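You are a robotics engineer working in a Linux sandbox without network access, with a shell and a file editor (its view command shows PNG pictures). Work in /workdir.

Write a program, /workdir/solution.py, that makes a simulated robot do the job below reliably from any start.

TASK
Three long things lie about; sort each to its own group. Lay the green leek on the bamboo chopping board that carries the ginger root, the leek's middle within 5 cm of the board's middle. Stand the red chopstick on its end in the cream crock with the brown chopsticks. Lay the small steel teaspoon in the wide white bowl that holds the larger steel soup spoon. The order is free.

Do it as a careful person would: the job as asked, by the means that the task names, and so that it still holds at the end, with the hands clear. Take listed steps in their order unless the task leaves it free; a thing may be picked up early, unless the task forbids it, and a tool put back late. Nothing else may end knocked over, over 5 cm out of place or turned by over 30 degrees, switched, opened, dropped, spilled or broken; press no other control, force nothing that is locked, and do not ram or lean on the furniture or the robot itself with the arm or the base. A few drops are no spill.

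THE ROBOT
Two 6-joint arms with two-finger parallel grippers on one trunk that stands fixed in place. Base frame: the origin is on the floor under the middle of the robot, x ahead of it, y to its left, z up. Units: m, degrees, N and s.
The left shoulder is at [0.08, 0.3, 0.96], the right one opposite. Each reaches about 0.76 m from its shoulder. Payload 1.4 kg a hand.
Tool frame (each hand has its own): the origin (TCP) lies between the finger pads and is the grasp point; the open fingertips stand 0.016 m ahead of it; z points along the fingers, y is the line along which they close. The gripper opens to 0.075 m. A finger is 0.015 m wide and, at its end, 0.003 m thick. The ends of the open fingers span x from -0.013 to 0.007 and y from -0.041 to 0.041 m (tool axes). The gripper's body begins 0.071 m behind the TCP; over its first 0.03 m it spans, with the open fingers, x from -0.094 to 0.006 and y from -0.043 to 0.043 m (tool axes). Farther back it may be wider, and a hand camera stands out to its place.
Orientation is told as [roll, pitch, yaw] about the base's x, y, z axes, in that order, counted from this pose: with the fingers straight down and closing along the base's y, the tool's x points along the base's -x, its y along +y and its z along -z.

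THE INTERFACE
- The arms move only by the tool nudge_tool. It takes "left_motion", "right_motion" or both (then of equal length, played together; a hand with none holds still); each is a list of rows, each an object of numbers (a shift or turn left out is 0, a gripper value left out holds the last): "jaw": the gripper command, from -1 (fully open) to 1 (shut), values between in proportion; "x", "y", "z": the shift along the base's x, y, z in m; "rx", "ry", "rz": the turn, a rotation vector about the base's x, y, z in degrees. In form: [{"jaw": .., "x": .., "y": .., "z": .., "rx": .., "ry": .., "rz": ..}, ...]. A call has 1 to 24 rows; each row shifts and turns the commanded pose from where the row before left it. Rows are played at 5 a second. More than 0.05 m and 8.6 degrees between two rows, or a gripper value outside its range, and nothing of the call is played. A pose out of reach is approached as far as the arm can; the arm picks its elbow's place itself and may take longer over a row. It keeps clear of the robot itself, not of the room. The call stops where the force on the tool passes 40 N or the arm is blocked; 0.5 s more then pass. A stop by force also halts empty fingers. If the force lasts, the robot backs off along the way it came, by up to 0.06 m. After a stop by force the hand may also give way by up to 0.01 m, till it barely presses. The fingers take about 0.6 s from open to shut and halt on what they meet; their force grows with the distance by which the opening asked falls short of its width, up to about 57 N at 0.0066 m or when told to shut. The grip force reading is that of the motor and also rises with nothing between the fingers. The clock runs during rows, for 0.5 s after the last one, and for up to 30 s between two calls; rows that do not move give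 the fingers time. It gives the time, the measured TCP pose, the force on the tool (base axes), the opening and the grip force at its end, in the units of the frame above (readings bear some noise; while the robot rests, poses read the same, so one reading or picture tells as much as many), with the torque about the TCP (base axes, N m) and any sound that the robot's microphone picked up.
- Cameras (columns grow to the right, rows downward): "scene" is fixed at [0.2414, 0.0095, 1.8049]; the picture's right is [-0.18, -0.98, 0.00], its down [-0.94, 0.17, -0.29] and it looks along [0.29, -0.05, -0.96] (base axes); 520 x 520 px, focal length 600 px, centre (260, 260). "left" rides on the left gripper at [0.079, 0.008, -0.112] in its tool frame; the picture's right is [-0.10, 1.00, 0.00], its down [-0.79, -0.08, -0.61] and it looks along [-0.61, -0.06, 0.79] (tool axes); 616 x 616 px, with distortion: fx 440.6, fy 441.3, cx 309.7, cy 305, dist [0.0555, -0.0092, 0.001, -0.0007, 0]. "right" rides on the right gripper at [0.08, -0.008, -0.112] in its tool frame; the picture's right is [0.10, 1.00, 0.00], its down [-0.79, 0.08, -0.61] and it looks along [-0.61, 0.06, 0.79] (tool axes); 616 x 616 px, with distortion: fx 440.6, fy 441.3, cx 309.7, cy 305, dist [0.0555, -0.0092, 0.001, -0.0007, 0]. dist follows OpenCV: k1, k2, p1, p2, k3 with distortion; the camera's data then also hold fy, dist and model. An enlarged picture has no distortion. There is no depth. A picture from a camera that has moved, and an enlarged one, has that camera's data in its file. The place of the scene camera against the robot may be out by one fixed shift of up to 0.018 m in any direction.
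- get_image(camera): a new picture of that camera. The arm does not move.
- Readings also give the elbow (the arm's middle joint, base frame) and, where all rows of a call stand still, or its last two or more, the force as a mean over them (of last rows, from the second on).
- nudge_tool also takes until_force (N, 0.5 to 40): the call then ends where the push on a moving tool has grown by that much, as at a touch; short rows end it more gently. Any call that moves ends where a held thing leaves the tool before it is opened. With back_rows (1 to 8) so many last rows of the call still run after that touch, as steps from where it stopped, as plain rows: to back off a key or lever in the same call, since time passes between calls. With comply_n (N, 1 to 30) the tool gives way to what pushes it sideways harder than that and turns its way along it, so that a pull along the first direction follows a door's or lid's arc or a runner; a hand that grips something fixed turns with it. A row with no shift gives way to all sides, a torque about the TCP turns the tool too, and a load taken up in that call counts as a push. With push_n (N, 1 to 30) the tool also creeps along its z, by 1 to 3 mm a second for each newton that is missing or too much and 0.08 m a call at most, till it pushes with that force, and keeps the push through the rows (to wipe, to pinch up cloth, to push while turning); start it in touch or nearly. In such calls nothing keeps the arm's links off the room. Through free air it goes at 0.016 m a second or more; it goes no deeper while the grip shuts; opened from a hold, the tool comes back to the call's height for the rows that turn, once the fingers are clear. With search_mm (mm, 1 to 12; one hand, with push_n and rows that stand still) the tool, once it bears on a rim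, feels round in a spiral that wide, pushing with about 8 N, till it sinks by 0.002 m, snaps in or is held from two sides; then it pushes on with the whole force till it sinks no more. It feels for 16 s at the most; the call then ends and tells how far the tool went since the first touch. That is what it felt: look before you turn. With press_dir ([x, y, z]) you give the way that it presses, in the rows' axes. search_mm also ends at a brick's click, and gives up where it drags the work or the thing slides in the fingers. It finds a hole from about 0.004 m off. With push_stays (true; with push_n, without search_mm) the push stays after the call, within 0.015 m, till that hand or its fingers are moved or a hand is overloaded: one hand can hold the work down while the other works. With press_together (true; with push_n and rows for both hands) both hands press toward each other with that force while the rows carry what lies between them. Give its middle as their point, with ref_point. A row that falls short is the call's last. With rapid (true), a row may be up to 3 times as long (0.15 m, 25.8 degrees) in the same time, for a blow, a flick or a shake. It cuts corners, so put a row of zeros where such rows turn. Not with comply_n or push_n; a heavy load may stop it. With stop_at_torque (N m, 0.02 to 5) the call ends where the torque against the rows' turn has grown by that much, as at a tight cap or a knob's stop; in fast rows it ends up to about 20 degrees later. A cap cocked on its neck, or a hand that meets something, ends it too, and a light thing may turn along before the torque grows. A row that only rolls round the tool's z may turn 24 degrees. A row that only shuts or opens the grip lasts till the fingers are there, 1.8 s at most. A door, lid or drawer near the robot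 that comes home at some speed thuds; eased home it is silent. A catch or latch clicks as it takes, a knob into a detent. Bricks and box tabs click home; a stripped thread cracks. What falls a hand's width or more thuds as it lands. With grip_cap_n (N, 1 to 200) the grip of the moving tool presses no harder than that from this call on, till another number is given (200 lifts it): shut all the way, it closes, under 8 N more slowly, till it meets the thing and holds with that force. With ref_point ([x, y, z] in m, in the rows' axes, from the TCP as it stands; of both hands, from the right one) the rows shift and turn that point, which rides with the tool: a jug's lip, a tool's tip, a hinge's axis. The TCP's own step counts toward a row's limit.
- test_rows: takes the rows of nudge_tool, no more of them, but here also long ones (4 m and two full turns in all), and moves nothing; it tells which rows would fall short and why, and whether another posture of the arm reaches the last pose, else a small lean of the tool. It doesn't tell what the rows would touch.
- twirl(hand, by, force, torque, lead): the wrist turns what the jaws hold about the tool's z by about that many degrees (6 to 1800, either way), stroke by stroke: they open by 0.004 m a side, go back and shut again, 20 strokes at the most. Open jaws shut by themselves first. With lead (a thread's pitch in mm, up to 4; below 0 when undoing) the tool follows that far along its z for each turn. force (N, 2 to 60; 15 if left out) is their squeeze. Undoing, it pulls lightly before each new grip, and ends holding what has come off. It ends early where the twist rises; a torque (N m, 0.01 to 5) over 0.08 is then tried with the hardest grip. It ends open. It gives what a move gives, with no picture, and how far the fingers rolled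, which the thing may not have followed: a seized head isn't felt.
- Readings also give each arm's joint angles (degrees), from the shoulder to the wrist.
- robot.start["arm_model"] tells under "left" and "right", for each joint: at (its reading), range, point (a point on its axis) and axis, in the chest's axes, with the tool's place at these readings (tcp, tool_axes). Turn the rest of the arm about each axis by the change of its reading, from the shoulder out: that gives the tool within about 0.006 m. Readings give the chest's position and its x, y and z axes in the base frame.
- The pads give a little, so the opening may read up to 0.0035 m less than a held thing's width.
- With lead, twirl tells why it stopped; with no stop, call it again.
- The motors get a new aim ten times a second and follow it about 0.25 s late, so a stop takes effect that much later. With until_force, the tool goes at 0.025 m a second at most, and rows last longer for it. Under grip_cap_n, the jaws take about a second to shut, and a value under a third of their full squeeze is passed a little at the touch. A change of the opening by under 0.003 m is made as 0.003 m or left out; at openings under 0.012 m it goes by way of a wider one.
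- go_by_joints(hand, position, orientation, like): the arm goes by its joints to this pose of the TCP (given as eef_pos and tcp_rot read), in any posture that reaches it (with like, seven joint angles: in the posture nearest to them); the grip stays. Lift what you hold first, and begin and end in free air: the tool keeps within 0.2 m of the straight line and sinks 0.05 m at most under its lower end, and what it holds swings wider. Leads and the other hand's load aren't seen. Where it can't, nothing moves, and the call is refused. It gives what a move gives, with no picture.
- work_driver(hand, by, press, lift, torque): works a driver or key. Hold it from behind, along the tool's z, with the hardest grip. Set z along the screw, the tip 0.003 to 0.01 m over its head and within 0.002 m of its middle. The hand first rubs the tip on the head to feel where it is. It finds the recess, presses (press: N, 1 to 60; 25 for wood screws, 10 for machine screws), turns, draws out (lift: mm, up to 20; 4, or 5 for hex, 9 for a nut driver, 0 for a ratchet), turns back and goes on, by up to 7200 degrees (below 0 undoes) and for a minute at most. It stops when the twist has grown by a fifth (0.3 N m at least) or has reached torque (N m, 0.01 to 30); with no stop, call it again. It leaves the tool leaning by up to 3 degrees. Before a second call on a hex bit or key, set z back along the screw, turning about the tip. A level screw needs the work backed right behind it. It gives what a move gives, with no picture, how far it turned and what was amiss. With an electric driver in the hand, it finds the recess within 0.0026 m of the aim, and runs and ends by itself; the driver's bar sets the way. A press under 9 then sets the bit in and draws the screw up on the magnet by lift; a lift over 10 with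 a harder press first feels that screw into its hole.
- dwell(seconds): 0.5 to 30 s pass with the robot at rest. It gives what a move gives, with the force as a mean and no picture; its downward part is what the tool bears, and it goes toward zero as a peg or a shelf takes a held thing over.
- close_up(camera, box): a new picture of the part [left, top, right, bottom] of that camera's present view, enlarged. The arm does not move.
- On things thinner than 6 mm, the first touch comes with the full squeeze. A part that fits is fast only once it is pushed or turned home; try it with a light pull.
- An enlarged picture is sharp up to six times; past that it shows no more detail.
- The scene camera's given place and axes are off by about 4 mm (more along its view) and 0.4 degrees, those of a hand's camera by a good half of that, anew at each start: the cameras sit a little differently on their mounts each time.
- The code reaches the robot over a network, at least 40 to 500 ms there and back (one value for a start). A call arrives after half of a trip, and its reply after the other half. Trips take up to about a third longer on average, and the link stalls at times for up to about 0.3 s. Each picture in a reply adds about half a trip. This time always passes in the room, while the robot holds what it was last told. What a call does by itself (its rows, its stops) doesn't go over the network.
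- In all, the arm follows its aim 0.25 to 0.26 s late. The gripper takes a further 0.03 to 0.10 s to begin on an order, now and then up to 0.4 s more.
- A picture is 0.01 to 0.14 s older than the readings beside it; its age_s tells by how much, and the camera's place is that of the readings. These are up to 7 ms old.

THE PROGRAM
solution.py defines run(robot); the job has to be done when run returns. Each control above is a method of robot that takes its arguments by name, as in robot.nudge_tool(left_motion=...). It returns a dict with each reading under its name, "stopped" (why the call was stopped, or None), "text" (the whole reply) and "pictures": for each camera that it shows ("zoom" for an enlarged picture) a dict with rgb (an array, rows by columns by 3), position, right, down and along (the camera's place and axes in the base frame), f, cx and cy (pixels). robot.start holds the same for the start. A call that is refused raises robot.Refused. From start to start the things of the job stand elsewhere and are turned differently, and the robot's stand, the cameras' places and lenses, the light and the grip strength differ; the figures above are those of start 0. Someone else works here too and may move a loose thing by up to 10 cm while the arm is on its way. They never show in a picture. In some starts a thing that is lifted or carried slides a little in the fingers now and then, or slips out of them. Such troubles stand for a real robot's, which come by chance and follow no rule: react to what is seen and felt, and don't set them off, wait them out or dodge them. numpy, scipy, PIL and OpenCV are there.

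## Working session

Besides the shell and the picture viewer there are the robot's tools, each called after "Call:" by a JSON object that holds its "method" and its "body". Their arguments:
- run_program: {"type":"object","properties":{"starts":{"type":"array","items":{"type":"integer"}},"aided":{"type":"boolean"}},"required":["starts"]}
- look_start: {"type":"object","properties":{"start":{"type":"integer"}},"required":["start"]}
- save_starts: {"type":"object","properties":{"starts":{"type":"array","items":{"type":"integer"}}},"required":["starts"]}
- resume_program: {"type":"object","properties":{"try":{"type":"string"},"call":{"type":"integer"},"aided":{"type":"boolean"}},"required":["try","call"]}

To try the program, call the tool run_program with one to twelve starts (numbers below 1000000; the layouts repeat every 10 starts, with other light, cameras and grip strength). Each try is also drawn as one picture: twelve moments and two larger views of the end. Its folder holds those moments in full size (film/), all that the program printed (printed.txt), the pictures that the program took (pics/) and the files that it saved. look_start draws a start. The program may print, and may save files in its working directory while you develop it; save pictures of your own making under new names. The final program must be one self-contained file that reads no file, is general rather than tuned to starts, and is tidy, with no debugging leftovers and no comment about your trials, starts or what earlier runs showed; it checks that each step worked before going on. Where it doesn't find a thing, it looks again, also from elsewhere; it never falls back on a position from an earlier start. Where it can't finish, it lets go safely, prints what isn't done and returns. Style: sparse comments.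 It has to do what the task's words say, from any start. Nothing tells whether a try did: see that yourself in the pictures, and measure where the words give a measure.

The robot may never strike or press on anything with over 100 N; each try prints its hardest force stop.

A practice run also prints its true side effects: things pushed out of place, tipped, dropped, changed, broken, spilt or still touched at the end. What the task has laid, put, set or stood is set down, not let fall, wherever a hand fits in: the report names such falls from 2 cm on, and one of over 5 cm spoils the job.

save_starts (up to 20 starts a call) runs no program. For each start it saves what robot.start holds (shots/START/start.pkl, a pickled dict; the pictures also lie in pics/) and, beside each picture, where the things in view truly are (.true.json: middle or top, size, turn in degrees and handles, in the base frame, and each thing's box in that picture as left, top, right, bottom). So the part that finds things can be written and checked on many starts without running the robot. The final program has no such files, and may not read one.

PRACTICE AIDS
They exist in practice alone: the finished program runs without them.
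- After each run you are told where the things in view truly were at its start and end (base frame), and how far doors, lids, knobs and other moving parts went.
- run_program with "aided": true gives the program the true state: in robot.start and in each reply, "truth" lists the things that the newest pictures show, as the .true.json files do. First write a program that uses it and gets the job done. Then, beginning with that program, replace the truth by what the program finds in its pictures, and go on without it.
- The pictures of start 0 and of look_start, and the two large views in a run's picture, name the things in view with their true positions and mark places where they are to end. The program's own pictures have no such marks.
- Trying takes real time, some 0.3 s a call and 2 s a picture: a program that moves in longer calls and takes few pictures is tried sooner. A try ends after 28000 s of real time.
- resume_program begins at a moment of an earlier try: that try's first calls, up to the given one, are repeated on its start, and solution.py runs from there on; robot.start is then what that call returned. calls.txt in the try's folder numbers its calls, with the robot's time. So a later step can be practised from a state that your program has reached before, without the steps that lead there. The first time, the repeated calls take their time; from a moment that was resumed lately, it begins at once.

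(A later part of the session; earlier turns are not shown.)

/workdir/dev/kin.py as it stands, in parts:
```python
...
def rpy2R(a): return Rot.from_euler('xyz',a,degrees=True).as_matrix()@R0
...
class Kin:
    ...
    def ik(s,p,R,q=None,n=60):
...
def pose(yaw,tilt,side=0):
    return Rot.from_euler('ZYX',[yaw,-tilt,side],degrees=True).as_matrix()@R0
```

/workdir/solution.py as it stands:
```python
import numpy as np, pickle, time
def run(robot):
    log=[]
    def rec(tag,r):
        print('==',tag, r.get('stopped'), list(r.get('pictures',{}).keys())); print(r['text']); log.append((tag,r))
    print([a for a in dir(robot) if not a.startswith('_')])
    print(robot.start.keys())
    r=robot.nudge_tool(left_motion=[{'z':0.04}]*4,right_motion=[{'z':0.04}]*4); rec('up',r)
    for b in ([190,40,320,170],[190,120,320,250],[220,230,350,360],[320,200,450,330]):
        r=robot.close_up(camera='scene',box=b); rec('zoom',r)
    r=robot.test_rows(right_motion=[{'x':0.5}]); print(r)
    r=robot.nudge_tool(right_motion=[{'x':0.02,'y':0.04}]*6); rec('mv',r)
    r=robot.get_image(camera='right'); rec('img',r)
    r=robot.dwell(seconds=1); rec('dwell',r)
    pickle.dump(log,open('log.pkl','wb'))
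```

```bash
cd /workdir/dev; python3 - <<'E'
import pickle,numpy as np
from kin import *
np.set_printoptions(precision=3,suppress=True,linewidth=200)
st=pickle.load(open('../shots/0/start.pkl','rb'))
K={h:Kin(st,h) for h in('left','right')}
for p in ([0.611,0.136,0.835],[0.611,0.136,0.89],[0.561,0.086,0.835],[0.5,0.21,0.835],[0.5,0.21,0.89],[0.66,0.136,0.835]):
  for yaw in (-90,90):
    for t in (-20,-10,0,10,20):
        for s in sorted(range(-50,51,2),key=abs):
            q,e=K['left'].ik(np.array(p),pose(yaw,t,s),n=30)
            if e<5e-4: print(p,yaw,t,s,np.degrees(q).round(0)); break
E
```

```text
[0.611, 0.136, 0.835] -90 -20 24 [ 28.  78.  21.  67. 118. -70.]
[0.611, 0.136, 0.835] -90 -10 20 [ 25.  80.  14.  72. 107. -69.]
[0.611, 0.136, 0.835] -90 0 18 [ 23.  70.  31.  63.  97. -68.]
[0.611, 0.136, 0.835] -90 10 14 [ 19.  71.  27.  65.  85. -69.]
[0.611, 0.136, 0.835] -90 20 10 [ 16.  75.  17.  72.  74. -70.]
[0.611, 0.136, 0.835] 90 -20 -6 [  7.  75.  25.  72.  71. 100.]
[0.611, 0.136, 0.835] 90 -10 -8 [ 10.  73.  25.  72.  82. 101.]
[0.611, 0.136, 0.835] 90 0 -10 [ 13.  74.  21.  75.  92. 103.]
[0.611, 0.136, 0.835] 90 10 -14 [ 16.  69.  31.  70. 103. 104.]
[0.611, 0.136, 0.835] 90 20 -16 [ 19.  75.  19.  77. 114. 105.]
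[0.611, 0.136, 0.89] -90 -20 28 [ 28.  67.  32.  63. 119. -71.]
[0.611, 0.136, 0.89] -90 -10 24 [ 26.  68.  25.  68. 109. -69.]
[0.611, 0.136, 0.89] -90 0 20 [ 23.  72.  14.  75.  98. -68.]
[0.611, 0.136, 0.89] -90 10 18 [ 20.  64.  29.  67.  87. -68.]
[0.611, 0.136, 0.89] -90 20 14 [ 16.  67.  22.  71.  76. -69.]
[0.611, 0.136, 0.89] 90 -20 -10 [  7.  65.  32.  70.  72. 101.]
[0.611, 0.136, 0.89] 90 -10 -12 [ 10.  64.  30.  72.  82. 102.]
[0.611, 0.136, 0.89] 90 0 -14 [ 13.  66.  25.  75.  93. 103.]
[0.611, 0.136, 0.89] 90 10 -18 [ 17.  62.  32.  71. 104. 103.]
[0.611, 0.136, 0.89] 90 20 -20 [ 20.  66.  25.  75. 115. 103.]
[0.561, 0.086, 0.835] -90 -20 22 [ 35.  74.  29.  69. 118. -61.]
[0.561, 0.086, 0.835] -90 -10 16 [ 32.  75.  21.  75. 107. -61.]
[0.561, 0.086, 0.835] -90 0 12 [ 29.  70.  29.  70.  96. -62.]
[0.561, 0.086, 0.835] -90 10 6 [ 25.  75.  17.  78.  84. -64.]
[0.561, 0.086, 0.835] -90 20 2 [ 22.  73.  22.  76.  72. -66.]
[0.561, 0.086, 0.835] 90 -20 0 [ 13.  64.  46.  66.  71. 104.]
[0.561, 0.086, 0.835] 90 -10 0 [ 16.  68.  34.  75.  80. 106.]
[0.561, 0.086, 0.835] 90 0 -2 [ 19.  72.  24.  82.  91. 109.]
[0.561, 0.086, 0.835] 90 10 -6 [ 22.  72.  23.  83. 102. 112.]
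[0.561, 0.086, 0.835] 90 20 -12 [ 26.  68.  32.  78. 113. 113.]
[0.5, 0.21, 0.835] -90 -20 0 [ 23.  57.  58.  72. 108. -66.]
[0.5, 0.21, 0.835] -90 -10 0 [ 20.  52.  65.  67.  99. -69.]
[0.5, 0.21, 0.835] -90 0 0 [ 17.  48.  70.  62.  90. -73.]
[0.5, 0.21, 0.835] -90 10 0 [ 13.  45.  74.  58.  80. -76.]
[0.5, 0.21, 0.835] -90 20 0 [ 10.  43.  77.  56.  70. -80.]
[0.5, 0.21, 0.835] 90 -20 0 [-1. 45. 81. 54. 70. 89.]
[0.5, 0.21, 0.835] 90 -10 0 [ 2. 44. 80. 56. 80. 92.]
[0.5, 0.21, 0.835] 90 0 0 [ 6. 44. 78. 59. 90. 96.]
[0.5, 0.21, 0.835] 90 10 0 [ 10.  45.  75.  62. 100. 100.]
[0.5, 0.21, 0.835] 90 20 0 [ 13.  47.  70.  67. 109. 104.]
[0.5, 0.21, 0.89] -90 -20 0 [ 23.  55.  50.  83. 108. -66.]
[0.5, 0.21, 0.89] -90 -10 0 [ 20.  50.  56.  77.  99. -69.]
[0.5, 0.21, 0.89] -90 0 0 [ 17.  45.  62.  73.  90. -73.]
[0.5, 0.21, 0.89] -90 10 0 [ 13.  42.  66.  69.  80. -76.]
[0.5, 0.21, 0.89] -90 20 0 [ 10.  40.  69.  67.  70. -80.]
[0.5, 0.21, 0.89] 90 -20 0 [-1. 41. 75. 64. 70. 89.]
[0.5, 0.21, 0.89] 90 -10 0 [ 2. 40. 73. 66. 80. 92.]
[0.5, 0.21, 0.89] 90 0 0 [ 6. 41. 70. 69. 90. 96.]
[0.5, 0.21, 0.89] 90 10 0 [ 10.  42.  66.  73. 100. 100.]
[0.5, 0.21, 0.89] 90 20 0 [ 13.  45.  61.  78. 109. 104.]
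[0.66, 0.136, 0.835] -90 -20 36 [ 27.  75.  32.  45. 121. -78.]
[0.66, 0.136, 0.835] -90 -10 32 [ 24.  76.  25.  52. 111. -73.]
[0.66, 0.136, 0.835] -90 0 28 [ 22.  80.  14.  60. 100. -71.]
[0.66, 0.136, 0.835] -90 10 26 [ 19.  72.  29.  52.  90. -69.]
[0.66, 0.136, 0.835] -90 20 22 [ 16.  75.  22.  56.  78. -67.]
[0.66, 0.136, 0.835] 90 -20 -18 [  7.  74.  29.  56.  73. 103.]
[0.66, 0.136, 0.835] 90 -10 -20 [ 10.  73.  29.  57.  84. 103.]
[0.66, 0.136, 0.835] 90 0 -22 [ 13.  73.  26.  59.  95. 102.]
[0.66, 0.136, 0.835] 90 10 -24 [ 15.  75.  20.  63. 105. 100.]
[0.66, 0.136, 0.835] 90 20 -28 [ 18.  70.  31.  55. 116.  98.]
```

```bash
cd /workdir/dev; cat > exp1.py <<'E'
import pickle
def run(robot):
    log=[('start',robot.start)]
    np.set_printoptions(precision=4,suppress=True,linewidth=200)
    K={h:Kin(robot.start,h) for h in('left','right')}
    cmd={h:(np.array(robot.start[h+'_eef_pos']),rpy2R(robot.start[h+'_tcp_rot'])) for h in K}
    def go(h,p,R,jaw=None,pic=True):
        p=np.array(p,float); p0,Ra=cmd[h]
        q,e=K[h].ik(p,R)
        if e>1e-3: print('unreachable',h,p); return
        w=Rot.from_matrix(R@Ra.T).as_rotvec(degrees=True); d=p-p0
        n=int(max(1,np.ceil(np.linalg.norm(d)/0.03),np.ceil(np.linalg.norm(w)/7)))
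        row=dict(zip(['x','y','z','rx','ry','rz'],[float(v) for v in np.r_[d,w]/n]))
        if jaw is not None: row['jaw']=jaw
        r=robot.nudge_tool(**{h+'_motion':[row]*n+[{}]*(3 if jaw is not None else 1)})
        cmd[h]=(p,R)
        print(h,p,'err',np.array(r[h+'_eef_pos'])-p,Rot.from_matrix(rpy2R(r[h+'_tcp_rot'])@R.T).as_rotvec(degrees=True),r[h+'_wrist_force'],r[h+'_grip_width'],r['stopped'],[k for k in r if 'reach' in k])
        if pic:
            r2=robot.get_image(camera=h); r['pictures']=r2['pictures']; r['cmd']=(p,R); log.append((h,r))
    def zoom(cam,box,tag='zoom'):
        r=robot.close_up(camera=cam,box=[int(b) for b in box]); log.append((tag,r))
    sc=robot.start['pictures']['scene']
    def px(P):
        d=np.array(P)-sc['position']; z=d@sc['along']; return np.array([d@sc['right']/z*sc['f']+sc['cx'],d@sc['down']/z*sc['f']+sc['cy']])
    def zat(P,half,tag='zoom'):
        u=np.clip(px(P),half,520-half); zoom('scene',[u[0]-half,u[1]-half,u[0]+half,u[1]+half],tag)
    go('left',[0.36,0.32,1.0],pose(0,10)); go('left',[0.3,0.5,1.0],pose(30,10))
    go('right',[0.3,-0.3,1.0],pose(0,10)); go('right',[0.26,-0.5,1.0],pose(-30,10))
    r=robot.get_image(camera='scene'); log.append(('scene',r))
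    for P in ([0.42,-0.08,0.8],[0.66,-0.08,0.8],[0.42,0.2,0.8],[0.66,0.2,0.8],[0.42,-0.33,0.8],[0.66,-0.33,0.8]): zat(P,80,'map')
    go('right',[0.3,-0.3,1.0],pose(0,10))
    go('right',[0.4,-0.1,1.0],pose(0,20))
    go('right',[0.42,-0.05,0.95],pose(0,15))
    go('right',[0.42,-0.05,0.90],pose(0,10))
    go('right',[0.42,-0.05,0.86],pose(0,5))
    go('right',[0.42,-0.05,0.845],pose(0,0),jaw=0)
    go('right',[0.42,-0.05,0.86],pose(20,0),jaw=0.5)
    go('right',[0.42,-0.05,0.86],pose(-20,0),jaw=1)
    go('right',[0.42,-0.05,0.87],pose(0,20),jaw=-1)
    go('right',[0.5,-0.04,0.88],pose(0,25))
    go('right',[0.5,-0.04,0.95],pose(0,30))
    go('right',[0.55,-0.04,1.0],pose(20,45))
    go('right',[0.55,-0.04,1.05],pose(20,60))
    go('right',[0.55,-0.04,1.1],pose(20,90)); zat([0.5,-0.06,1.1],90,'hand')
    go('right',[0.55,-0.04,1.1],pose(20,90),jaw=1); zat([0.5,-0.06,1.1],90,'hand')
    go('right',[0.55,-0.04,1.1],Rot.from_rotvec(pose(20,90)[:,2]*np.pi/2).as_matrix()@pose(20,90),jaw=-1); zat([0.5,-0.06,1.1],90,'hand')
    go('right',[0.55,-0.04,1.1],pose(20,90),pic=False)
    go('right',[0.55,-0.04,1.1],Rot.from_rotvec(-pose(20,90)[:,2]*np.pi/2).as_matrix()@pose(20,90),jaw=-1); zat([0.5,-0.06,1.1],90,'hand')
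    go('right',[0.55,-0.04,1.1],pose(20,90),pic=False)
    go('right',[0.45,-0.1,1.0],pose(20,30))
    go('right',[0.45,-0.2,1.0],pose(70,5,-15))
    go('right',[0.45,-0.2,1.0],pose(0,20),pic=False)
    go('right',[0.45,-0.2,1.0],pose(-80,0,15))
    go('right',[0.3,-0.3,1.0],pose(0,10))
    go('left',[0.36,0.32,1.0],pose(0,10))
    go('left',[0.42,0.1,0.98],pose(0,20))
    go('left',[0.42,0.0,0.92],pose(0,15))
    go('left',[0.42,-0.02,0.87],pose(0,10))
    go('left',[0.42,-0.02,0.87],pose(-30,10))
    go('left',[0.55,0.1,0.95],pose(-45,20,15))
    go('left',[0.6,0.136,0.92],pose(-90,0,25))
    go('left',[0.6,0.136,0.88],pose(-90,0,20))
    go('left',[0.55,0.1,0.95],pose(0,30))
    go('left',[0.6,0.136,0.92],pose(90,0,-20))
    go('left',[0.6,0.136,0.88],pose(90,0,-16))
    pickle.dump(log,open('log.pkl','wb'))
E
cat kin.py exp1.py > ../solution.py
```

```text
(no output)
```

Call:
{"method": "run_program", "body": {"starts": [0,3]}}

```text
start 0: the program ran to its end; ended at 90 s after 86 calls; force stops 0; side effects: none; picture: runs/004_start0/film.png
truly, at the start (base frame, m): leek middle [0.611, 0.136, 0.829], turned -90.0 degrees; bamboo chopping board middle [0.504, 0.195, 0.809], turned -90.0 degrees; bamboo chopstick middle [0.545, -0.01, 0.803], turned 0.0 degrees; teaspoon middle [0.475, -0.069, 0.807], turned -155.0 degrees; noodle bowl middle [0.47, -0.22, 0.842], turned -90.0 degrees; ginger root middle [0.42, 0.32, 0.829], turned -90.0 degrees; soup spoon middle [0.446, -0.223, 0.889], turned -91.0 degrees; small rice bowl middle [0.677, 0.251, 0.828], turned -110.0 degrees; piece of raw pork middle [0.681, 0.252, 0.824]; top drawer middle [0.568, -0.272, 0.678], slid to 0.0 (shut 0.0, open 0.475); lettuce leaf middle [0.58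, 0.533, 0.714], turned 138.0 degrees; tomato middle [0.656, -0.363, 0.826]; lettuce leaf middle [0.591, 0.542, 0.684], turned -43.0 degrees; kitchen scale tare button middle [0.678, -0.286, 0.819], slid to -0.0 (shut 0.0, open 0.002); lettuce leaf middle [0.614, 0.567, 0.714], turned -43.0 degrees; tomato middle [0.652, -0.462, 0.826]
truly, at the end (base frame, m): leek middle [0.611, 0.136, 0.829], turned -90.0 degrees; bamboo chopping board middle [0.504, 0.195, 0.809], turned -90.0 degrees; bamboo chopstick middle [0.545, -0.01, 0.803], turned 0.0 degrees; teaspoon middle [0.475, -0.069, 0.807], turned -155.0 degrees; noodle bowl middle [0.47, -0.22, 0.842], turned -90.0 degrees; small rice bowl middle [0.677, 0.251, 0.828], turned -110.0 degrees; piece of raw pork middle [0.681, 0.252, 0.824]; soup spoon middle [0.446, -0.223, 0.889], turned -91.0 degrees; bamboo chopstick middle [0.734, -0.003, 0.928], turned 69.0 degrees; utensil crock middle [0.72, -0.04, 0.865], turned -90.0 degrees; bamboo chopstick middle [0.752, -0.017, 0.928], turned 35.0 degrees; large soup bowl middle [0.809, 0.176, 0.855], turned 60.0 degrees; white china plate middle [0.812, 0.176, 0.823], turned -86.0 degrees; white china plate middle [0.814, 0.176, 0.817], turned 10.0 degrees; bamboo chopstick middle [0.759, -0.04, 0.928], turned 0.0 degrees; steel plate middle [0.816, 0.175, 0.812], turned -90.0 degrees
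truly, parts that move: top drawer slides from 0 (shut) to 475 (open) mm: 0 at the start, 0 to 0 on the way, 0 at the end; kitchen scale tare button slides from 0 (shut) to 2 (open) mm: -0 at the start, -0 to -0 on the way, -0 at the end; second drawer slides from 0 (shut) to 475 (open) mm: 0 at the start, 0 to 0 on the way, 0 at the end
 0.0173] [4.8, 3.2, 1.6] 0.075 None []
right [ 0.55 -0.04  1.1 ] err [ 0.0033 -0.0005 -0.0049] [-0.1037  0.591   0.1   ] [4.2, 2.0, 1.0] 0.075 None []
right [ 0.55 -0.04  1.1 ] err [ 0.0031 -0.0003 -0.0044] [-0.0941  0.4911  0.1   ] [3.1, 2.2, 1.0] 0.0 None []
right [ 0.55 -0.04  1.1 ] err [-0.0002  0.0006  0.0064] [-0.2054 -0.6065 -0.0983] [0.3, 0.6, 1.6] 0.0747 None []
right [ 0.55 -0.04  1.1 ] err [-0.0001 -0.0004 -0.0066] [-0.1759  0.7804  0.2   ] [-0.4, -1.9, -3.0] 0.0747 None []
right [ 0.55 -0.04  1.1 ] err [ 0.0001 -0.0015  0.0072] [ 0.5472 -0.3326  0.0983] [-1.7, -1.3, 3.1] 0.0747 None []
right [ 0.55 -0.04  1.1 ] err [ 0.0005  0.0014 -0.0073] [-0.9007  0.4344 -0.5   ] [1.3, 2.1, -1.3] 0.0747 None []
right [ 0.45 -0.1   1.  ] err [-0.0005 -0.0014  0.0022] [-0.0353 -0.6526  0.3486] [-4.0, -1.9, -2.0] 0.0747 None []
right [ 0.45 -0.2   1.  ] err [0.0008 0.0033 0.0035] [ 0.5828 -0.7404  0.1529] [-0.1, -0.1, -0.2] 0.0747 None []
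right [ 0.45 -0.2   1.  ] err [ 0.0006  0.0013 -0.0041] [-0.5705  0.6955  0.6982] [4.9, 2.0, 2.9] 0.0747 None []
right [ 0.45 -0.2   1.  ] err [ 0.0013  0.0007 -0.003 ] [-0.8129  0.565   0.3957] [3.4, 1.6, 2.2] 0.0747 None []
right [ 0.3 -0.3  1. ] err [0.0027 0.0014 0.0004] [ 0.2952 -0.2003 -0.0474] [2.9, 1.0, 1.6] 0.0747 None []
left [0.36 0.32 1.  ] err [-0.0006  0.0015  0.0012] [-0.0986 -0.1999 -0.1175] [-3.0, 0.3, -2.0] 0.075 None []
left [0.42 0.1  0.98] err [-0.0022  0.0032 -0.0003] [-0.2817  0.3005 -0.3019] [-2.9, 1.0, -0.8] 0.075 None []
left [0.42 0.   0.92] err [ 0.     -0.0006  0.0023] [-0.29   -0.1995 -0.2782] [-4.5, 4.2, -1.5] 0.075 None []
left [ 0.42 -0.02  0.87] err [0.0014 0.0002 0.002 ] [ 0.0984 -0.5     0.0178] [-3.6, 4.7, -0.6] 0.075 None []
left [ 0.42 -0.02  0.87] err [0.0013 0.0008 0.0023] [ 0.1926 -0.456   0.4705] [-1.9, 1.2, -0.2] 0.075 None []
left [0.55 0.1  0.95] err [-0.0018 -0.0017  0.003 ] [-0.2784 -0.146   0.0656] [-7.8, 4.3, -1.9] 0.075 None []
left [0.6   0.136 0.92 ] err [-0.0013 -0.0024 -0.0029] [-0.2996  0.4003 -0.101 ] [9.6, -3.8, 1.9] 0.075 None []
left [0.6   0.136 0.88 ] err [-0.0001 -0.0018  0.004 ] [-0.0005 -0.6    -0.1   ] [-5.3, 1.2, -0.8] 0.075 None []
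left [0.55 0.1  0.95] err [ 0.0009  0.0002 -0.007 ] [ 0.179   1.0992 -0.4016] [6.2, -2.3, 0.3] 0.075 None []
left [0.6   0.136 0.92 ] err [-0.0012 -0.0018  0.0006] [ 0.3994 -0.1024 -0.7003] [-6.0, 1.4, -2.0] 0.075 None []
left [0.6   0.136 0.88 ] err [-0.0009 -0.0021  0.0059] [ 0.1945 -0.9012 -0.7016] [-0.2, 0.5, 0.8] 0.075 None []

start 3: the program ran to its end; ended at 116 s after 86 calls; force stops 0; side effects: none; picture: runs/004_start3/film.png
truly, at the start (base frame, m): leek middle [0.611, 0.186, 0.829], turned -90.0 degrees; bamboo chopping board middle [0.504, 0.245, 0.809], turned -90.0 degrees; bamboo chopstick middle [0.545, 0.04, 0.803], turned 0.0 degrees; crock top [0.72, 0.01, 0.81], turned -90.0 degrees; teaspoon middle [0.431, -0.021, 0.807], turned 23.0 degrees; noodle bowl middle [0.47, -0.17, 0.842], turned -90.0 degrees; ginger root middle [0.42, 0.37, 0.829], turned -90.0 degrees; scrap of leek skin middle [0.34, 0.223, 0.801], turned -85.0 degrees; soup spoon middle [0.446, -0.173, 0.889], turned -91.0 degrees; small rice bowl middle [0.677, 0.301, 0.828], turned -110.0 degrees; piece of raw pork middle [0.681, 0.302, 0.824]; top drawer middle [0.568, -0.222, 0.678], slid to 0.0 (shut 0.0, open 0.475); tomato middle [0.656, -0.313, 0.826]; tomato middle [0.652, -0.412, 0.826]; lettuce leaf middle [0.58, 0.583, 0.714], turned 138.0 degrees; garlic bulb middle [0.635, -0.485, 0.826], turned -70.0 degrees
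truly, at the end (base frame, m): leek middle [0.611, 0.186, 0.829], turned -90.0 degrees; bamboo chopping board middle [0.504, 0.245, 0.809], turned -90.0 degrees; bamboo chopstick middle [0.545, 0.04, 0.803], turned 0.0 degrees; crock top [0.72, 0.01, 0.81], turned -90.0 degrees; teaspoon middle [0.431, -0.021, 0.807], turned 23.0 degrees; noodle bowl middle [0.469, -0.18, 0.842], turned -86.0 degrees; bamboo chopstick middle [0.734, 0.047, 0.928], turned 69.0 degrees; utensil crock middle [0.72, 0.01, 0.865], turned -90.0 degrees; bamboo chopstick middle [0.752, 0.033, 0.928], turned 35.0 degrees; small rice bowl middle [0.677, 0.301, 0.828], turned -110.0 degrees; piece of raw pork middle [0.681, 0.302, 0.824]; bamboo chopstick middle [0.759, 0.01, 0.928], turned 0.0 degrees; soup spoon middle [0.455, -0.183, 0.887], turned -90.0 degrees; bamboo chopstick middle [0.733, -0.027, 0.928], turned -70.0 degrees; bamboo chopstick middle [0.752, -0.013, 0.928], turned -36.0 degrees; large soup bowl middle [0.809, 0.226, 0.855], turned 60.0 degrees
truly, parts that move: top drawer slides from 0 (shut) to 475 (open) mm: 0 at the start, 0 to 0 on the way, 0 at the end; kitchen scale tare button slides from 0 (shut) to 2 (open) mm: -0 at the start, -0 to -0 on the way, -0 at the end; second drawer slides from 0 (shut) to 475 (open) mm: 0 at the start, 0 to 0 on the way, 0 at the end
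, 1.2] 0.0745 None []
right [ 0.55 -0.04  1.1 ] err [ 0.0032  0.0004 -0.0058] [-0.0328  0.7993  0.1   ] [4.7, 2.6, 1.4] 0.0745 None []
right [ 0.55 -0.04  1.1 ] err [ 0.0032  0.0004 -0.0055] [-0.1982  0.6713  0.1   ] [2.9, 0.3, 0.9] 0.0 None []
right [ 0.55 -0.04  1.1 ] err [-0.0011  0.0003  0.0045] [ 0.0425 -0.4101 -0.0997] [0.5, 0.6, 2.1] 0.0751 None []
right [ 0.55 -0.04  1.1 ] err [ 0.0001 -0.0012 -0.006 ] [0.0131 0.4998 0.    ] [-0.8, 0.0, -0.4] 0.0751 None []
right [ 0.55 -0.04  1.1 ] err [ 0.0006 -0.0015  0.0063] [ 0.6414 -0.2977  0.1978] [0.7, -0.3, 2.5] 0.0751 None []
right [ 0.55 -0.04  1.1 ] err [ 0.0012  0.0025 -0.005 ] [-0.5603  0.2145 -0.3   ] [3.2, 2.7, 0.0] 0.0751 None []
right [ 0.45 -0.1   1.  ] err [-0.001   0.0005  0.0009] [-0.1868 -0.4946  0.0988] [-3.0, -2.0, -2.4] 0.0751 None []
right [ 0.45 -0.2   1.  ] err [0.0009 0.0028 0.0013] [ 0.718  -0.3665  0.0906] [-2.4, -0.9, -1.1] 0.0751 None []
right [ 0.45 -0.2   1.  ] err [ 0.0001  0.0016 -0.004 ] [-0.1914  0.599   0.5326] [-0.4, 0.4, -0.6] 0.0751 None []
right [ 0.45 -0.2   1.  ] err [ 0.0015  0.0002 -0.0035] [-0.7595  0.2704  0.2976] [5.2, 0.1, 2.7] 0.0751 None []
right [ 0.3 -0.3  1. ] err [ 0.0034  0.0011 -0.0002] [ 0.2952 -0.2003 -0.0474] [3.4, 0.6, 1.0] 0.0751 None []
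left [0.36 0.32 1.  ] err [-0.0023 -0.001   0.001 ] [-0.2954 -0.2    -0.0526] [-0.7, 0.6, -0.4] 0.0751 None []
left [0.42 0.1  0.98] err [-0.0005  0.0008  0.004 ] [-0.188  -0.0998 -0.1686] [-4.9, 3.2, -2.4] 0.0751 None []
left [0.42 0.   0.92] err [ 0.0009 -0.001   0.0047] [-0.2893 -0.7    -0.0794] [-7.6, 7.7, -2.9] 0.0751 None []
left [ 0.42 -0.02  0.87] err [ 0.0009 -0.0005  0.0062] [ 0.0006 -0.7     0.1   ] [-3.3, 3.3, -0.4] 0.0751 None []
left [ 0.42 -0.02  0.87] err [0.0009 0.0009 0.0027] [ 0.193  -0.4558  0.5705] [-1.2, 1.8, -0.2] 0.0751 None []
left [0.55 0.1  0.95] err [-0.0003 -0.002   0.0043] [-0.4239 -0.4246  0.1   ] [8.2, -4.1, 3.2] 0.0751 None []
left [0.6   0.136 0.92 ] err [-0.0035 -0.0033 -0.007 ] [-0.1     0.8    -0.0007] [12.3, -6.2, 1.3] 0.0751 None []
left [0.6   0.136 0.88 ] err [ 0.0001 -0.0019  0.0032] [-0.1994 -0.7002  0.1012] [-10.7, 4.6, -2.9] 0.0751 None []
left [0.55 0.1  0.95] err [ 0.0007 -0.0004 -0.0067] [ 0.1776  0.9994 -0.3015] [6.3, -2.9, 1.4] 0.0751 None []
left [0.6   0.136 0.92 ] err [-0.0008 -0.0006  0.0006] [ 0.4005  0.199  -0.2993] [-5.6, 1.7, -1.9] 0.0751 None []
left [0.6   0.136 0.88 ] err [ 0.0006 -0.0024  0.0047] [ 0.0982 -0.7003 -0.3006] [-13.7, 2.8, -1.9] 0.0751 None []
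```

```bash
cd /workdir; head -22 runs/004_start3/printed.txt; python3 - <<'E'
import pickle
from PIL import Image
log=pickle.load(open('runs/004_start0/log.pkl','rb'))
ims=[r['pictures']['zoom']['rgb'] for t,r in log if t=='hand']
W=Image.new('RGB',(1560,1560))
for i,im in enumerate(ims): W.paste(Image.fromarray(im).resize((780,780),Image.LANCZOS),((i%2)*780,(i//2)*780))
W.save('v/z.png')
ims=[r['pictures'][t]['rgb'] for t,r in log if t in('left','right')]
print(len(ims))
W=Image.new('RGB',(6*308,6*308))
for i,im in enumerate(ims[:36]): W.paste(Image.fromarray(im).resize((308,308),Image.LANCZOS),((i%6)*308,(i//6)*308))
W.save('v/h.png')
E
```

```text
left [0.36 0.32 1.  ] err [-0.0013  0.0008 -0.0048] [0.0966 1.2002 0.2163] [0.2, -0.2, -2.4] 0.0751 None []
left [0.3 0.5 1. ] err [-0.0017 -0.002  -0.001 ] [ 0.2354 -0.2104  0.1176] [-2.7, -2.7, -1.4] 0.0751 None []
right [ 0.3 -0.3  1. ] err [-0.0018  0.0001 -0.0037] [-0.0994  0.4998  0.1831] [0.4, -0.1, -2.6] 0.0751 None []
right [ 0.26 -0.5   1.  ] err [-0.0028  0.0029 -0.0012] [-0.0706  0.2717 -0.0344] [-2.3, 3.7, -2.4] 0.0751 None []
right [ 0.3 -0.3  1. ] err [-0.0012  0.0029 -0.0001] [ 0.394  -0.0993  0.2698] [-0.7, -0.6, 0.4] 0.0751 None []
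right [ 0.4 -0.1  1. ] err [-0.001  -0.0014  0.0004] [0.2821 0.0998 0.0024] [-2.8, -2.6, -1.9] 0.0751 None []
right [ 0.42 -0.05  0.95] err [ 0.0011 -0.0042  0.0038] [-0.1925 -0.5002  0.0474] [1.2, 0.2, 0.9] 0.0751 None []
right [ 0.42 -0.05  0.9 ] err [0.0023 0.0018 0.0054] [ 0.295  -0.9     0.0544] [-0.3, 0.4, 1.7] 0.0751 None []
right [ 0.42 -0.05  0.86] err [0.     0.0106 0.0119] [ 1.9905 -1.1999  0.1952] [0.0, 2.2, 2.9] 0.0749 None []
right [ 0.42  -0.05   0.845] err [-0.0012  0.0045  0.0055] [ 0.5993 -0.8005 -0.0958] [-6.6, -2.4, 0.8] 0.0378 None []
right [ 0.42 -0.05  0.86] err [ 0.0013 -0.0008  0.0009] [ 0.1617 -0.1544 -0.4998] [-3.6, -1.9, 0.1] 0.0187 None []
right [ 0.42 -0.05  0.86] err [-0.0016  0.0001 -0.0059] [-0.3005  0.6401  0.3022] [4.8, 2.8, -0.9] 0.0 None []
right [ 0.42 -0.05  0.87] err [-0.0006  0.0009 -0.0047] [ 0.3817  0.898  -0.4661] [2.6, 2.0, -1.2] 0.0745 None []
right [ 0.5  -0.04  0.88] err [-0.0022  0.003   0.    ] [ 0.4532 -0.      0.2113] [-5.4, -2.8, -0.6] 0.0745 None []
right [ 0.5  -0.04  0.95] err [-0.0015 -0.0004 -0.0099] [-0.1732  1.1002 -0.1983] [-3.4, -1.8, -2.4] 0.0745 None []
right [ 0.55 -0.04  1.  ] err [-0.001   0.     -0.0088] [-0.71    0.9128 -0.5501] [3.0, 1.8, 0.6] 0.0745 None []
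right [ 0.55 -0.04  1.05] err [ 0.0019 -0.0003 -0.0066] [ 0.2903  0.8454 -0.0507] [4.0, 1.5, 1.2] 0.0745 None []
right [ 0.55 -0.04  1.1 ] err [ 0.0032  0.0004 -0.0058] [-0.0328  0.7993  0.1   ] [4.7, 2.6, 1.4] 0.0745 None []
right [ 0.55 -0.04  1.1 ] err [ 0.0032  0.0004 -0.0055] [-0.1982  0.6713  0.1   ] [2.9, 0.3, 0.9] 0.0 None []
right [ 0.55 -0.04  1.1 ] err [-0.0011  0.0003  0.0045] [ 0.0425 -0.4101 -0.0997] [0.5, 0.6, 2.1] 0.0751 None []
right [ 0.55 -0.04  1.1 ] err [ 0.0001 -0.0012 -0.006 ] [0.0131 0.4998 0.    ] [-0.8, 0.0, -0.4] 0.0751 None []
right [ 0.55 -0.04  1.1 ] err [ 0.0006 -0.0015  0.0063] [ 0.6414 -0.2977  0.1978] [0.7, -0.3, 2.5] 0.0751 None []
36
```

View /workdir/v/z.png

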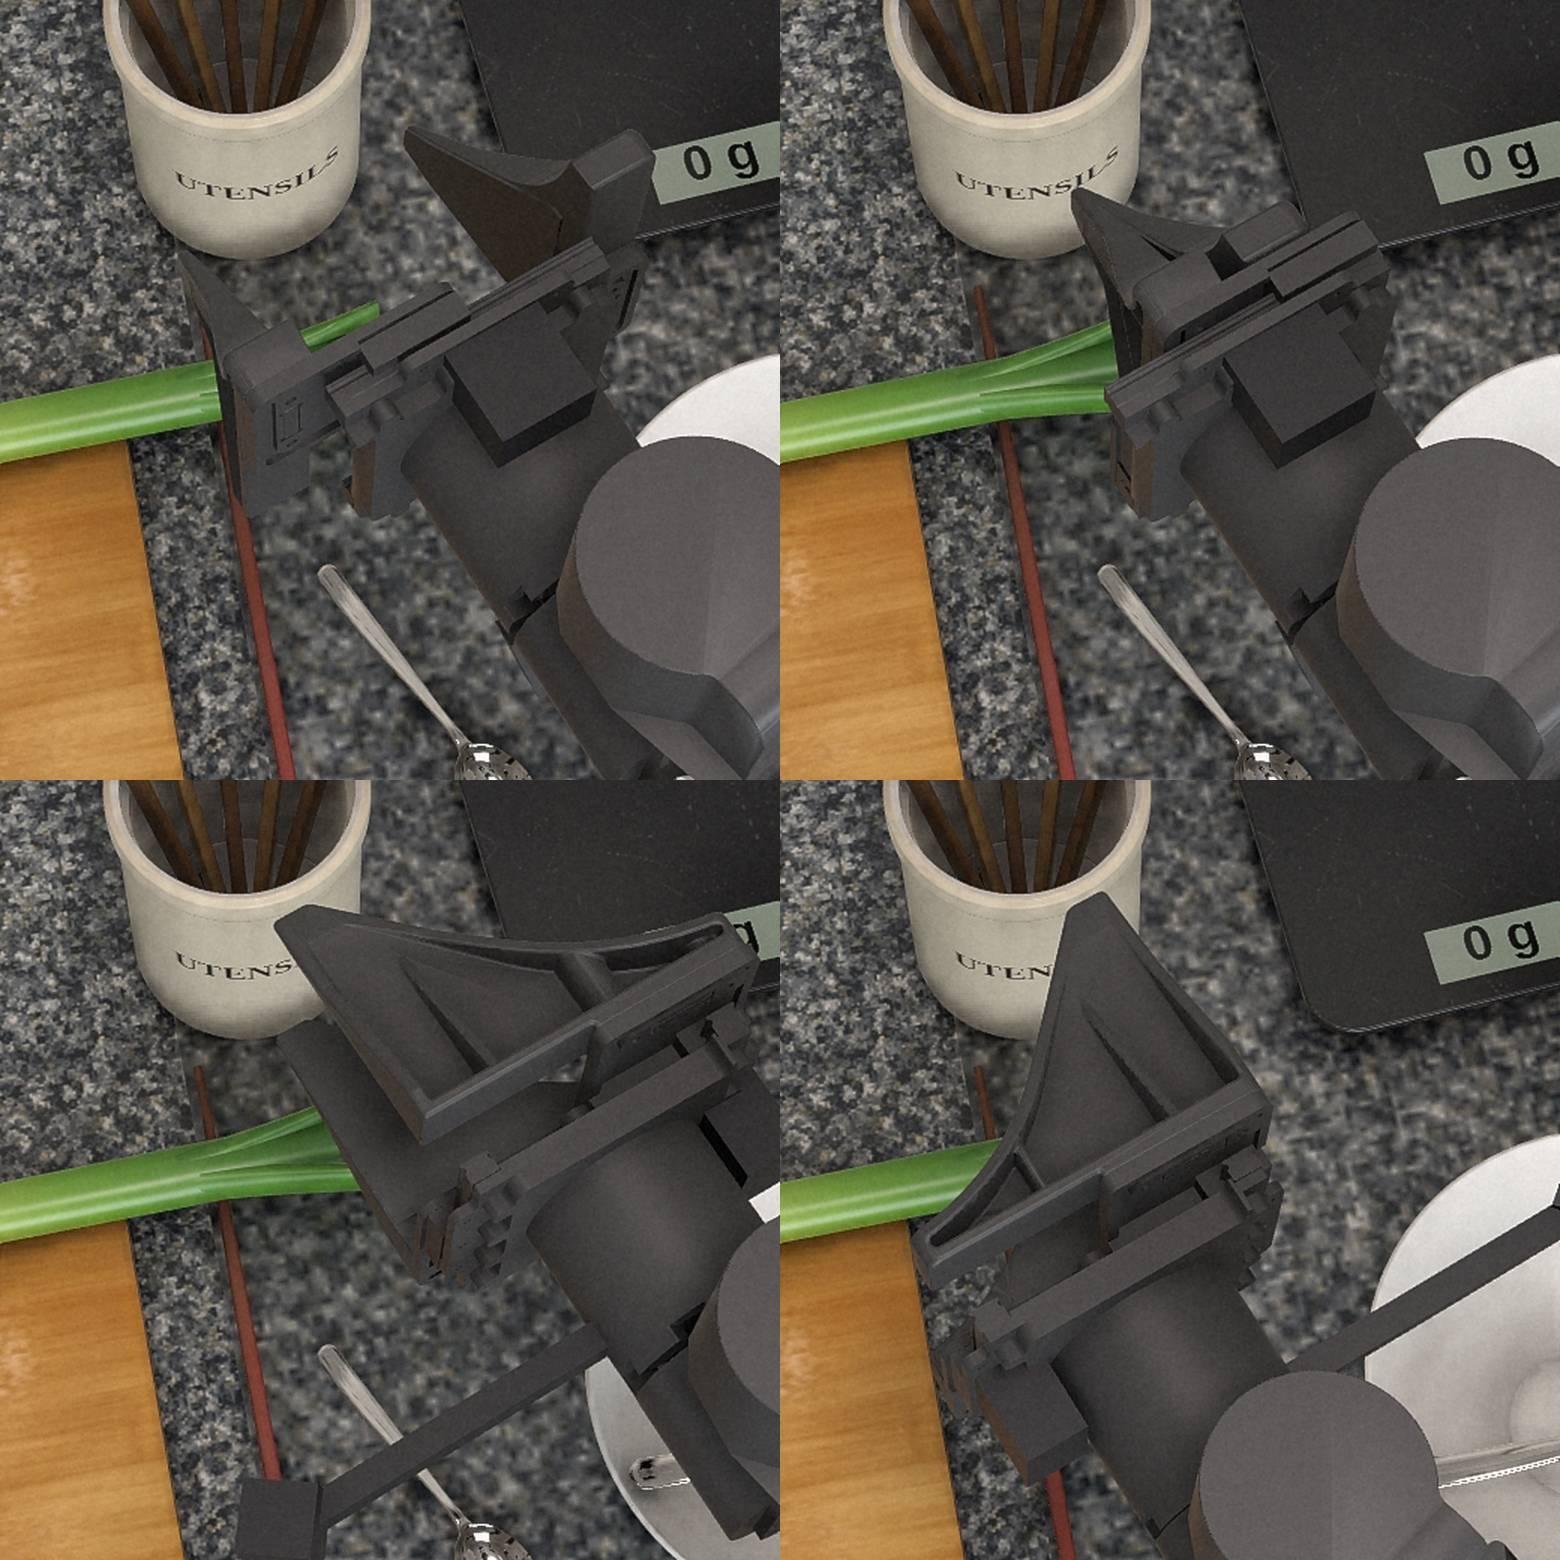

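View /workdir/v/h.png

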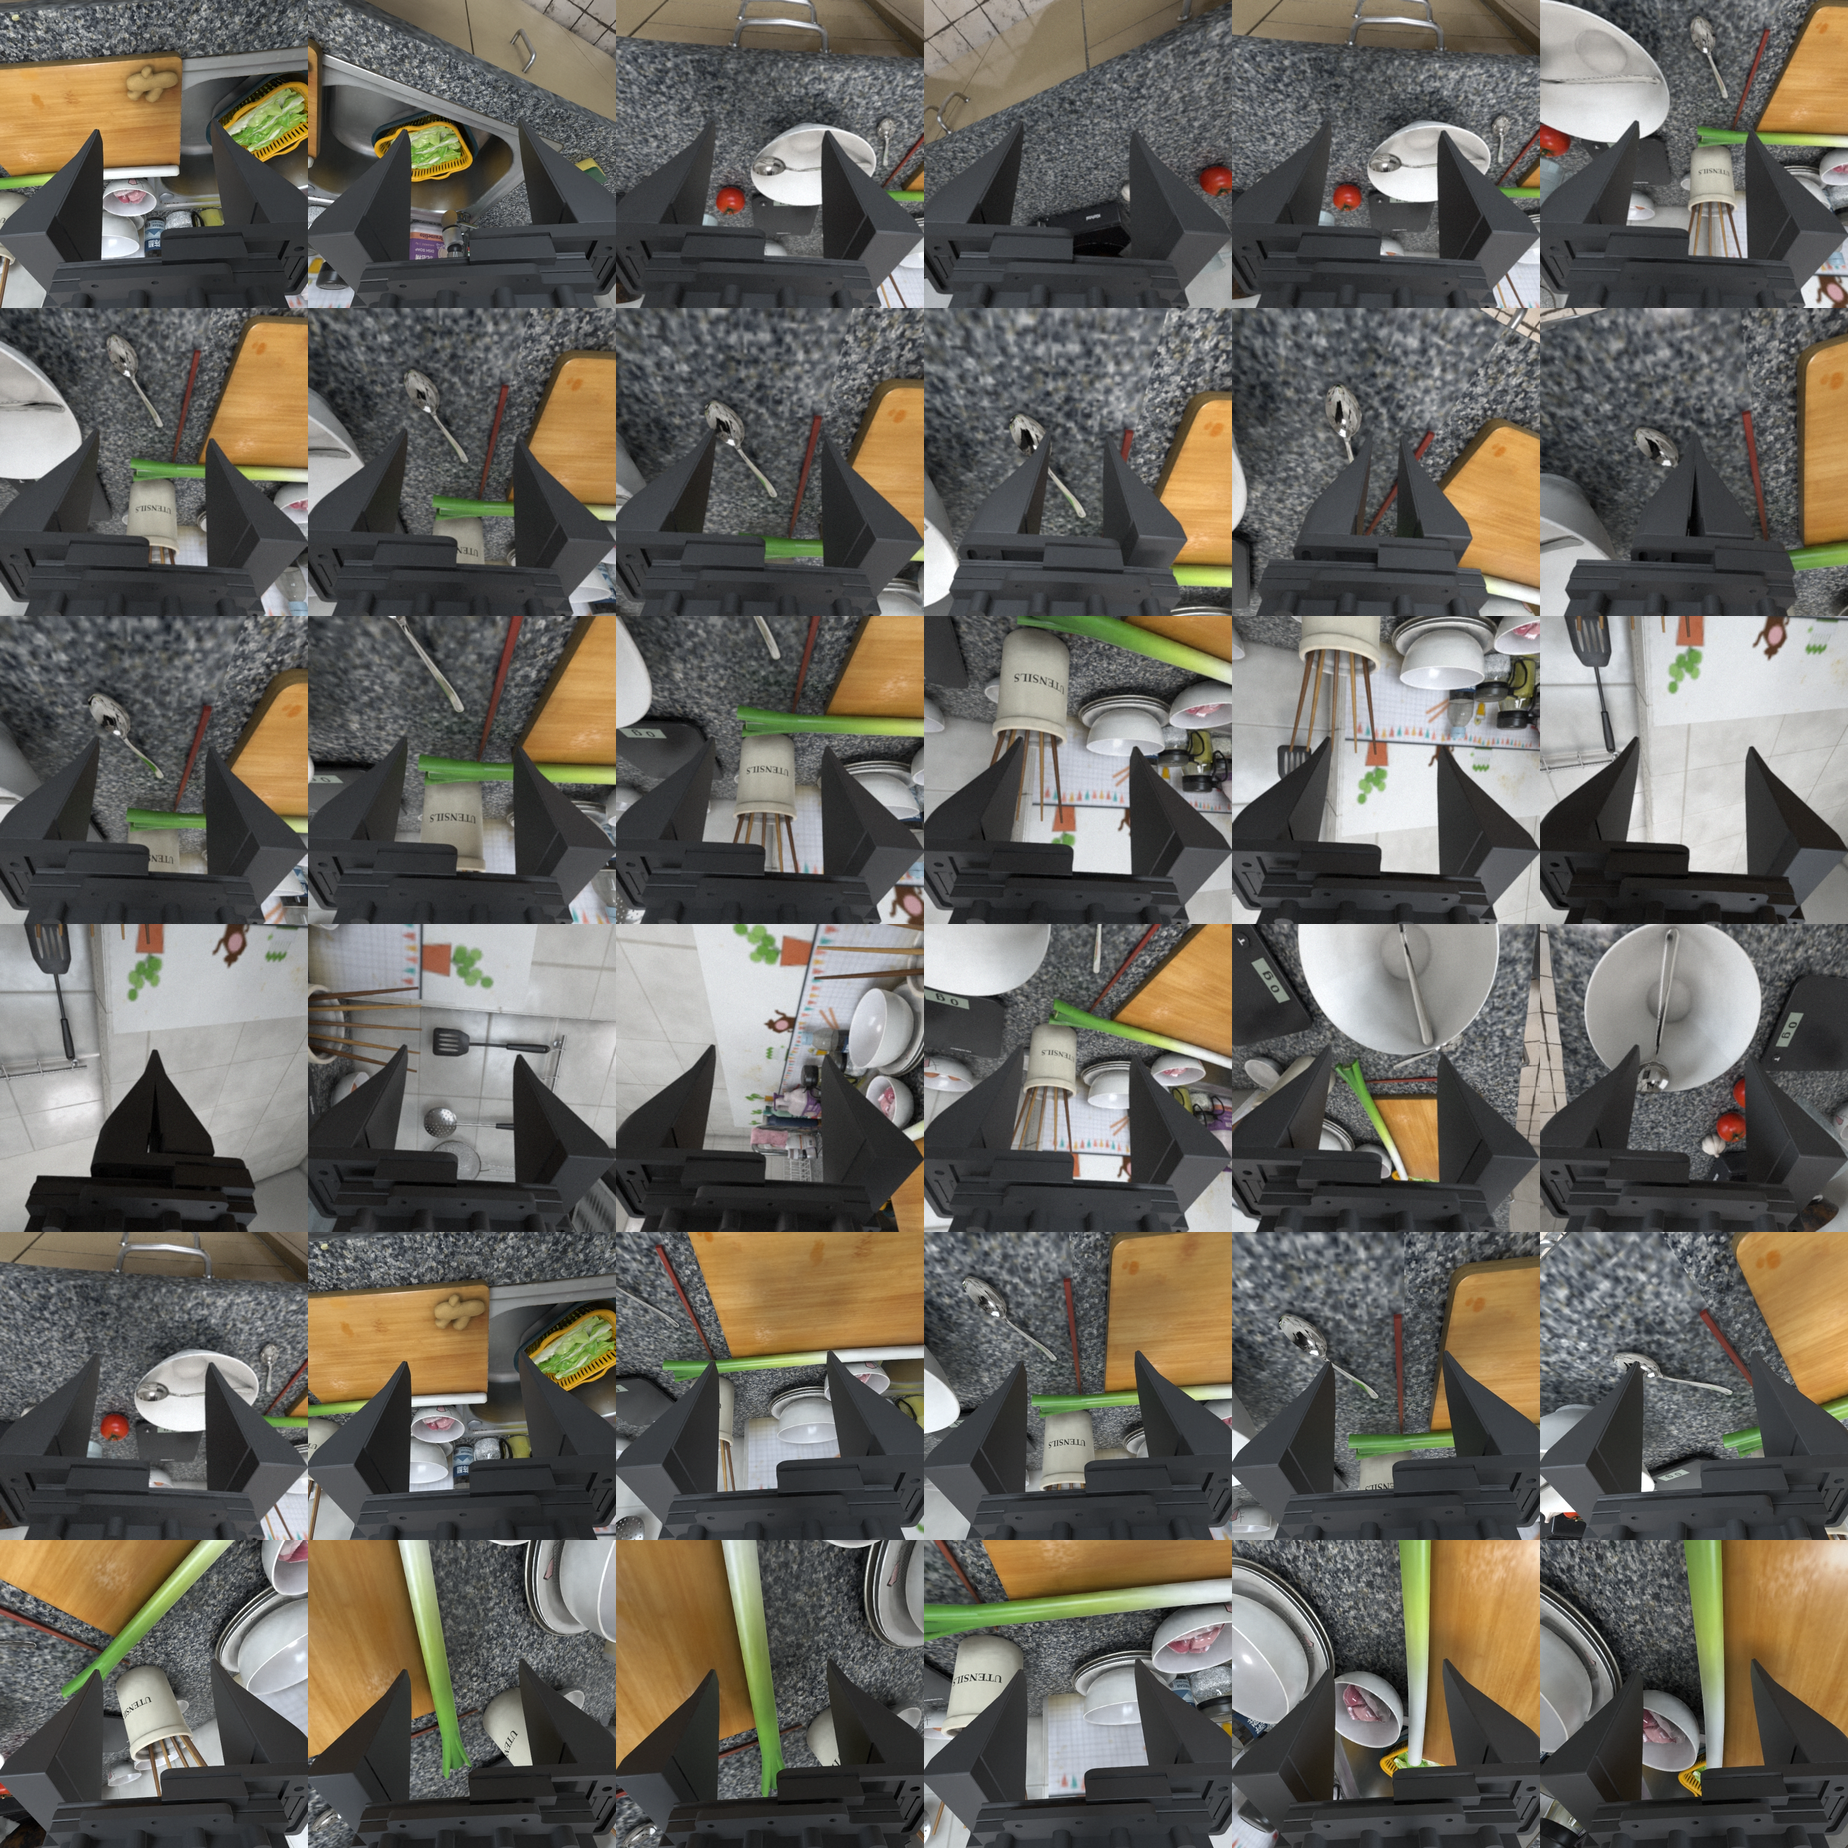

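```bash
cd /workdir/dev; cat > cam.py <<'E'
import numpy as np, cv2
class Cam:
    def __init__(s,pic):
        s.rgb=pic['rgb']; s.pos=np.array(pic['position'],float)
        A=np.array([pic['right'],pic['down'],pic['along']],float); u,_,vt=np.linalg.svd(A); s.A=u@vt
        s.K=np.array([[pic['f'],0,pic['cx']-0.5],[0,pic.get('fy',pic['f']),pic['cy']-0.5],[0,0,1.]])
        s.dist=np.array(pic.get('dist',np.zeros(5)),float)
    def px(s,P):
        d=(np.asarray(P,float)-s.pos)@s.A.T; z=np.maximum(d[...,2],1e-3); x=d[...,0]/z; y=d[...,1]/z
        k1,k2,p1,p2,_=s.dist; r=np.minimum(x*x+y*y,1.5); g=1+k1*r+k2*r*r
        u=x*g+2*p1*x*y+p2*(r+2*x*x); v=y*g+p1*(r+2*y*y)+2*p2*x*y
        return np.stack([u*s.K[0,0]+s.K[0,2],v*s.K[1,1]+s.K[1,2]],-1)
    def ray(s,uv):
        uv=np.asarray(uv,float); n=cv2.undistortPoints(uv.reshape(-1,1,2),s.K,s.dist).reshape(uv.shape)
        return np.concatenate([n,np.ones(n.shape[:-1]+(1,))],-1)@s.A
    def hit(s,uv,z):
        d=s.ray(uv); return s.pos+d*((z-s.pos[2])/d[...,2])[...,None]
    def warp(s,P):
        uv=s.px(P).astype(np.float32); return cv2.remap(s.rgb,uv[...,0],uv[...,1],cv2.INTER_LINEAR)
E
python3 - <<'E'
import pickle,numpy as np,cv2
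from kin import *; from cam import *
log=pickle.load(open('../runs/004_start0/log.pkl','rb'))
outs=[]
for i,(t,r) in enumerate(log):
    if t!='hand': continue
    rr=log[i-1][1]; p=np.array(rr['right_eef_pos']); R=rpy2R(rr['right_tcp_rot']); c=Cam(r['pictures']['zoom'])
    up=R.T@np.array([0,0,1.]); print(up, R.T@(c.pos-p))
    a,b=np.meshgrid(np.linspace(-.12,.12,720),np.linspace(.04,-.2,720))
    if abs(up[0])>.5: P=np.stack([a*0-0.088,a,b],-1)
    else: P=np.stack([a,a*0+np.sign(up[1])*0.055,b],-1)
    im=c.warp(P@R.T+p); im=np.clip(im*1.5,0,255).astype(np.uint8)
    for k in range(0,720,60):
        cv2.line(im,(k,0),(k,719),(0,255,255) if k!=360 else (255,0,0),1); cv2.line(im,(0,k),(719,k),(0,255,255) if k!=120 else (255,0,0),1)
    outs.append(im)
cv2.imwrite('../v/z.png',np.vstack([np.hstack(outs[:2]),np.hstack(outs[2:])])[...,::-1])
E
```

```text
[-0.99994517  0.0018364  -0.0103095 ] [-0.70663547  0.15544278 -0.28302209]
[-0.99996192  0.00139521 -0.00861428] [-0.70668418  0.15487344 -0.28170038]
[-0.00698126  0.99993755  0.00872632] [ 0.14607305  0.7018955  -0.26722536]
[-0.00698126 -0.99993755  0.00872632] [-0.15884863 -0.69895835 -0.26628241]
```

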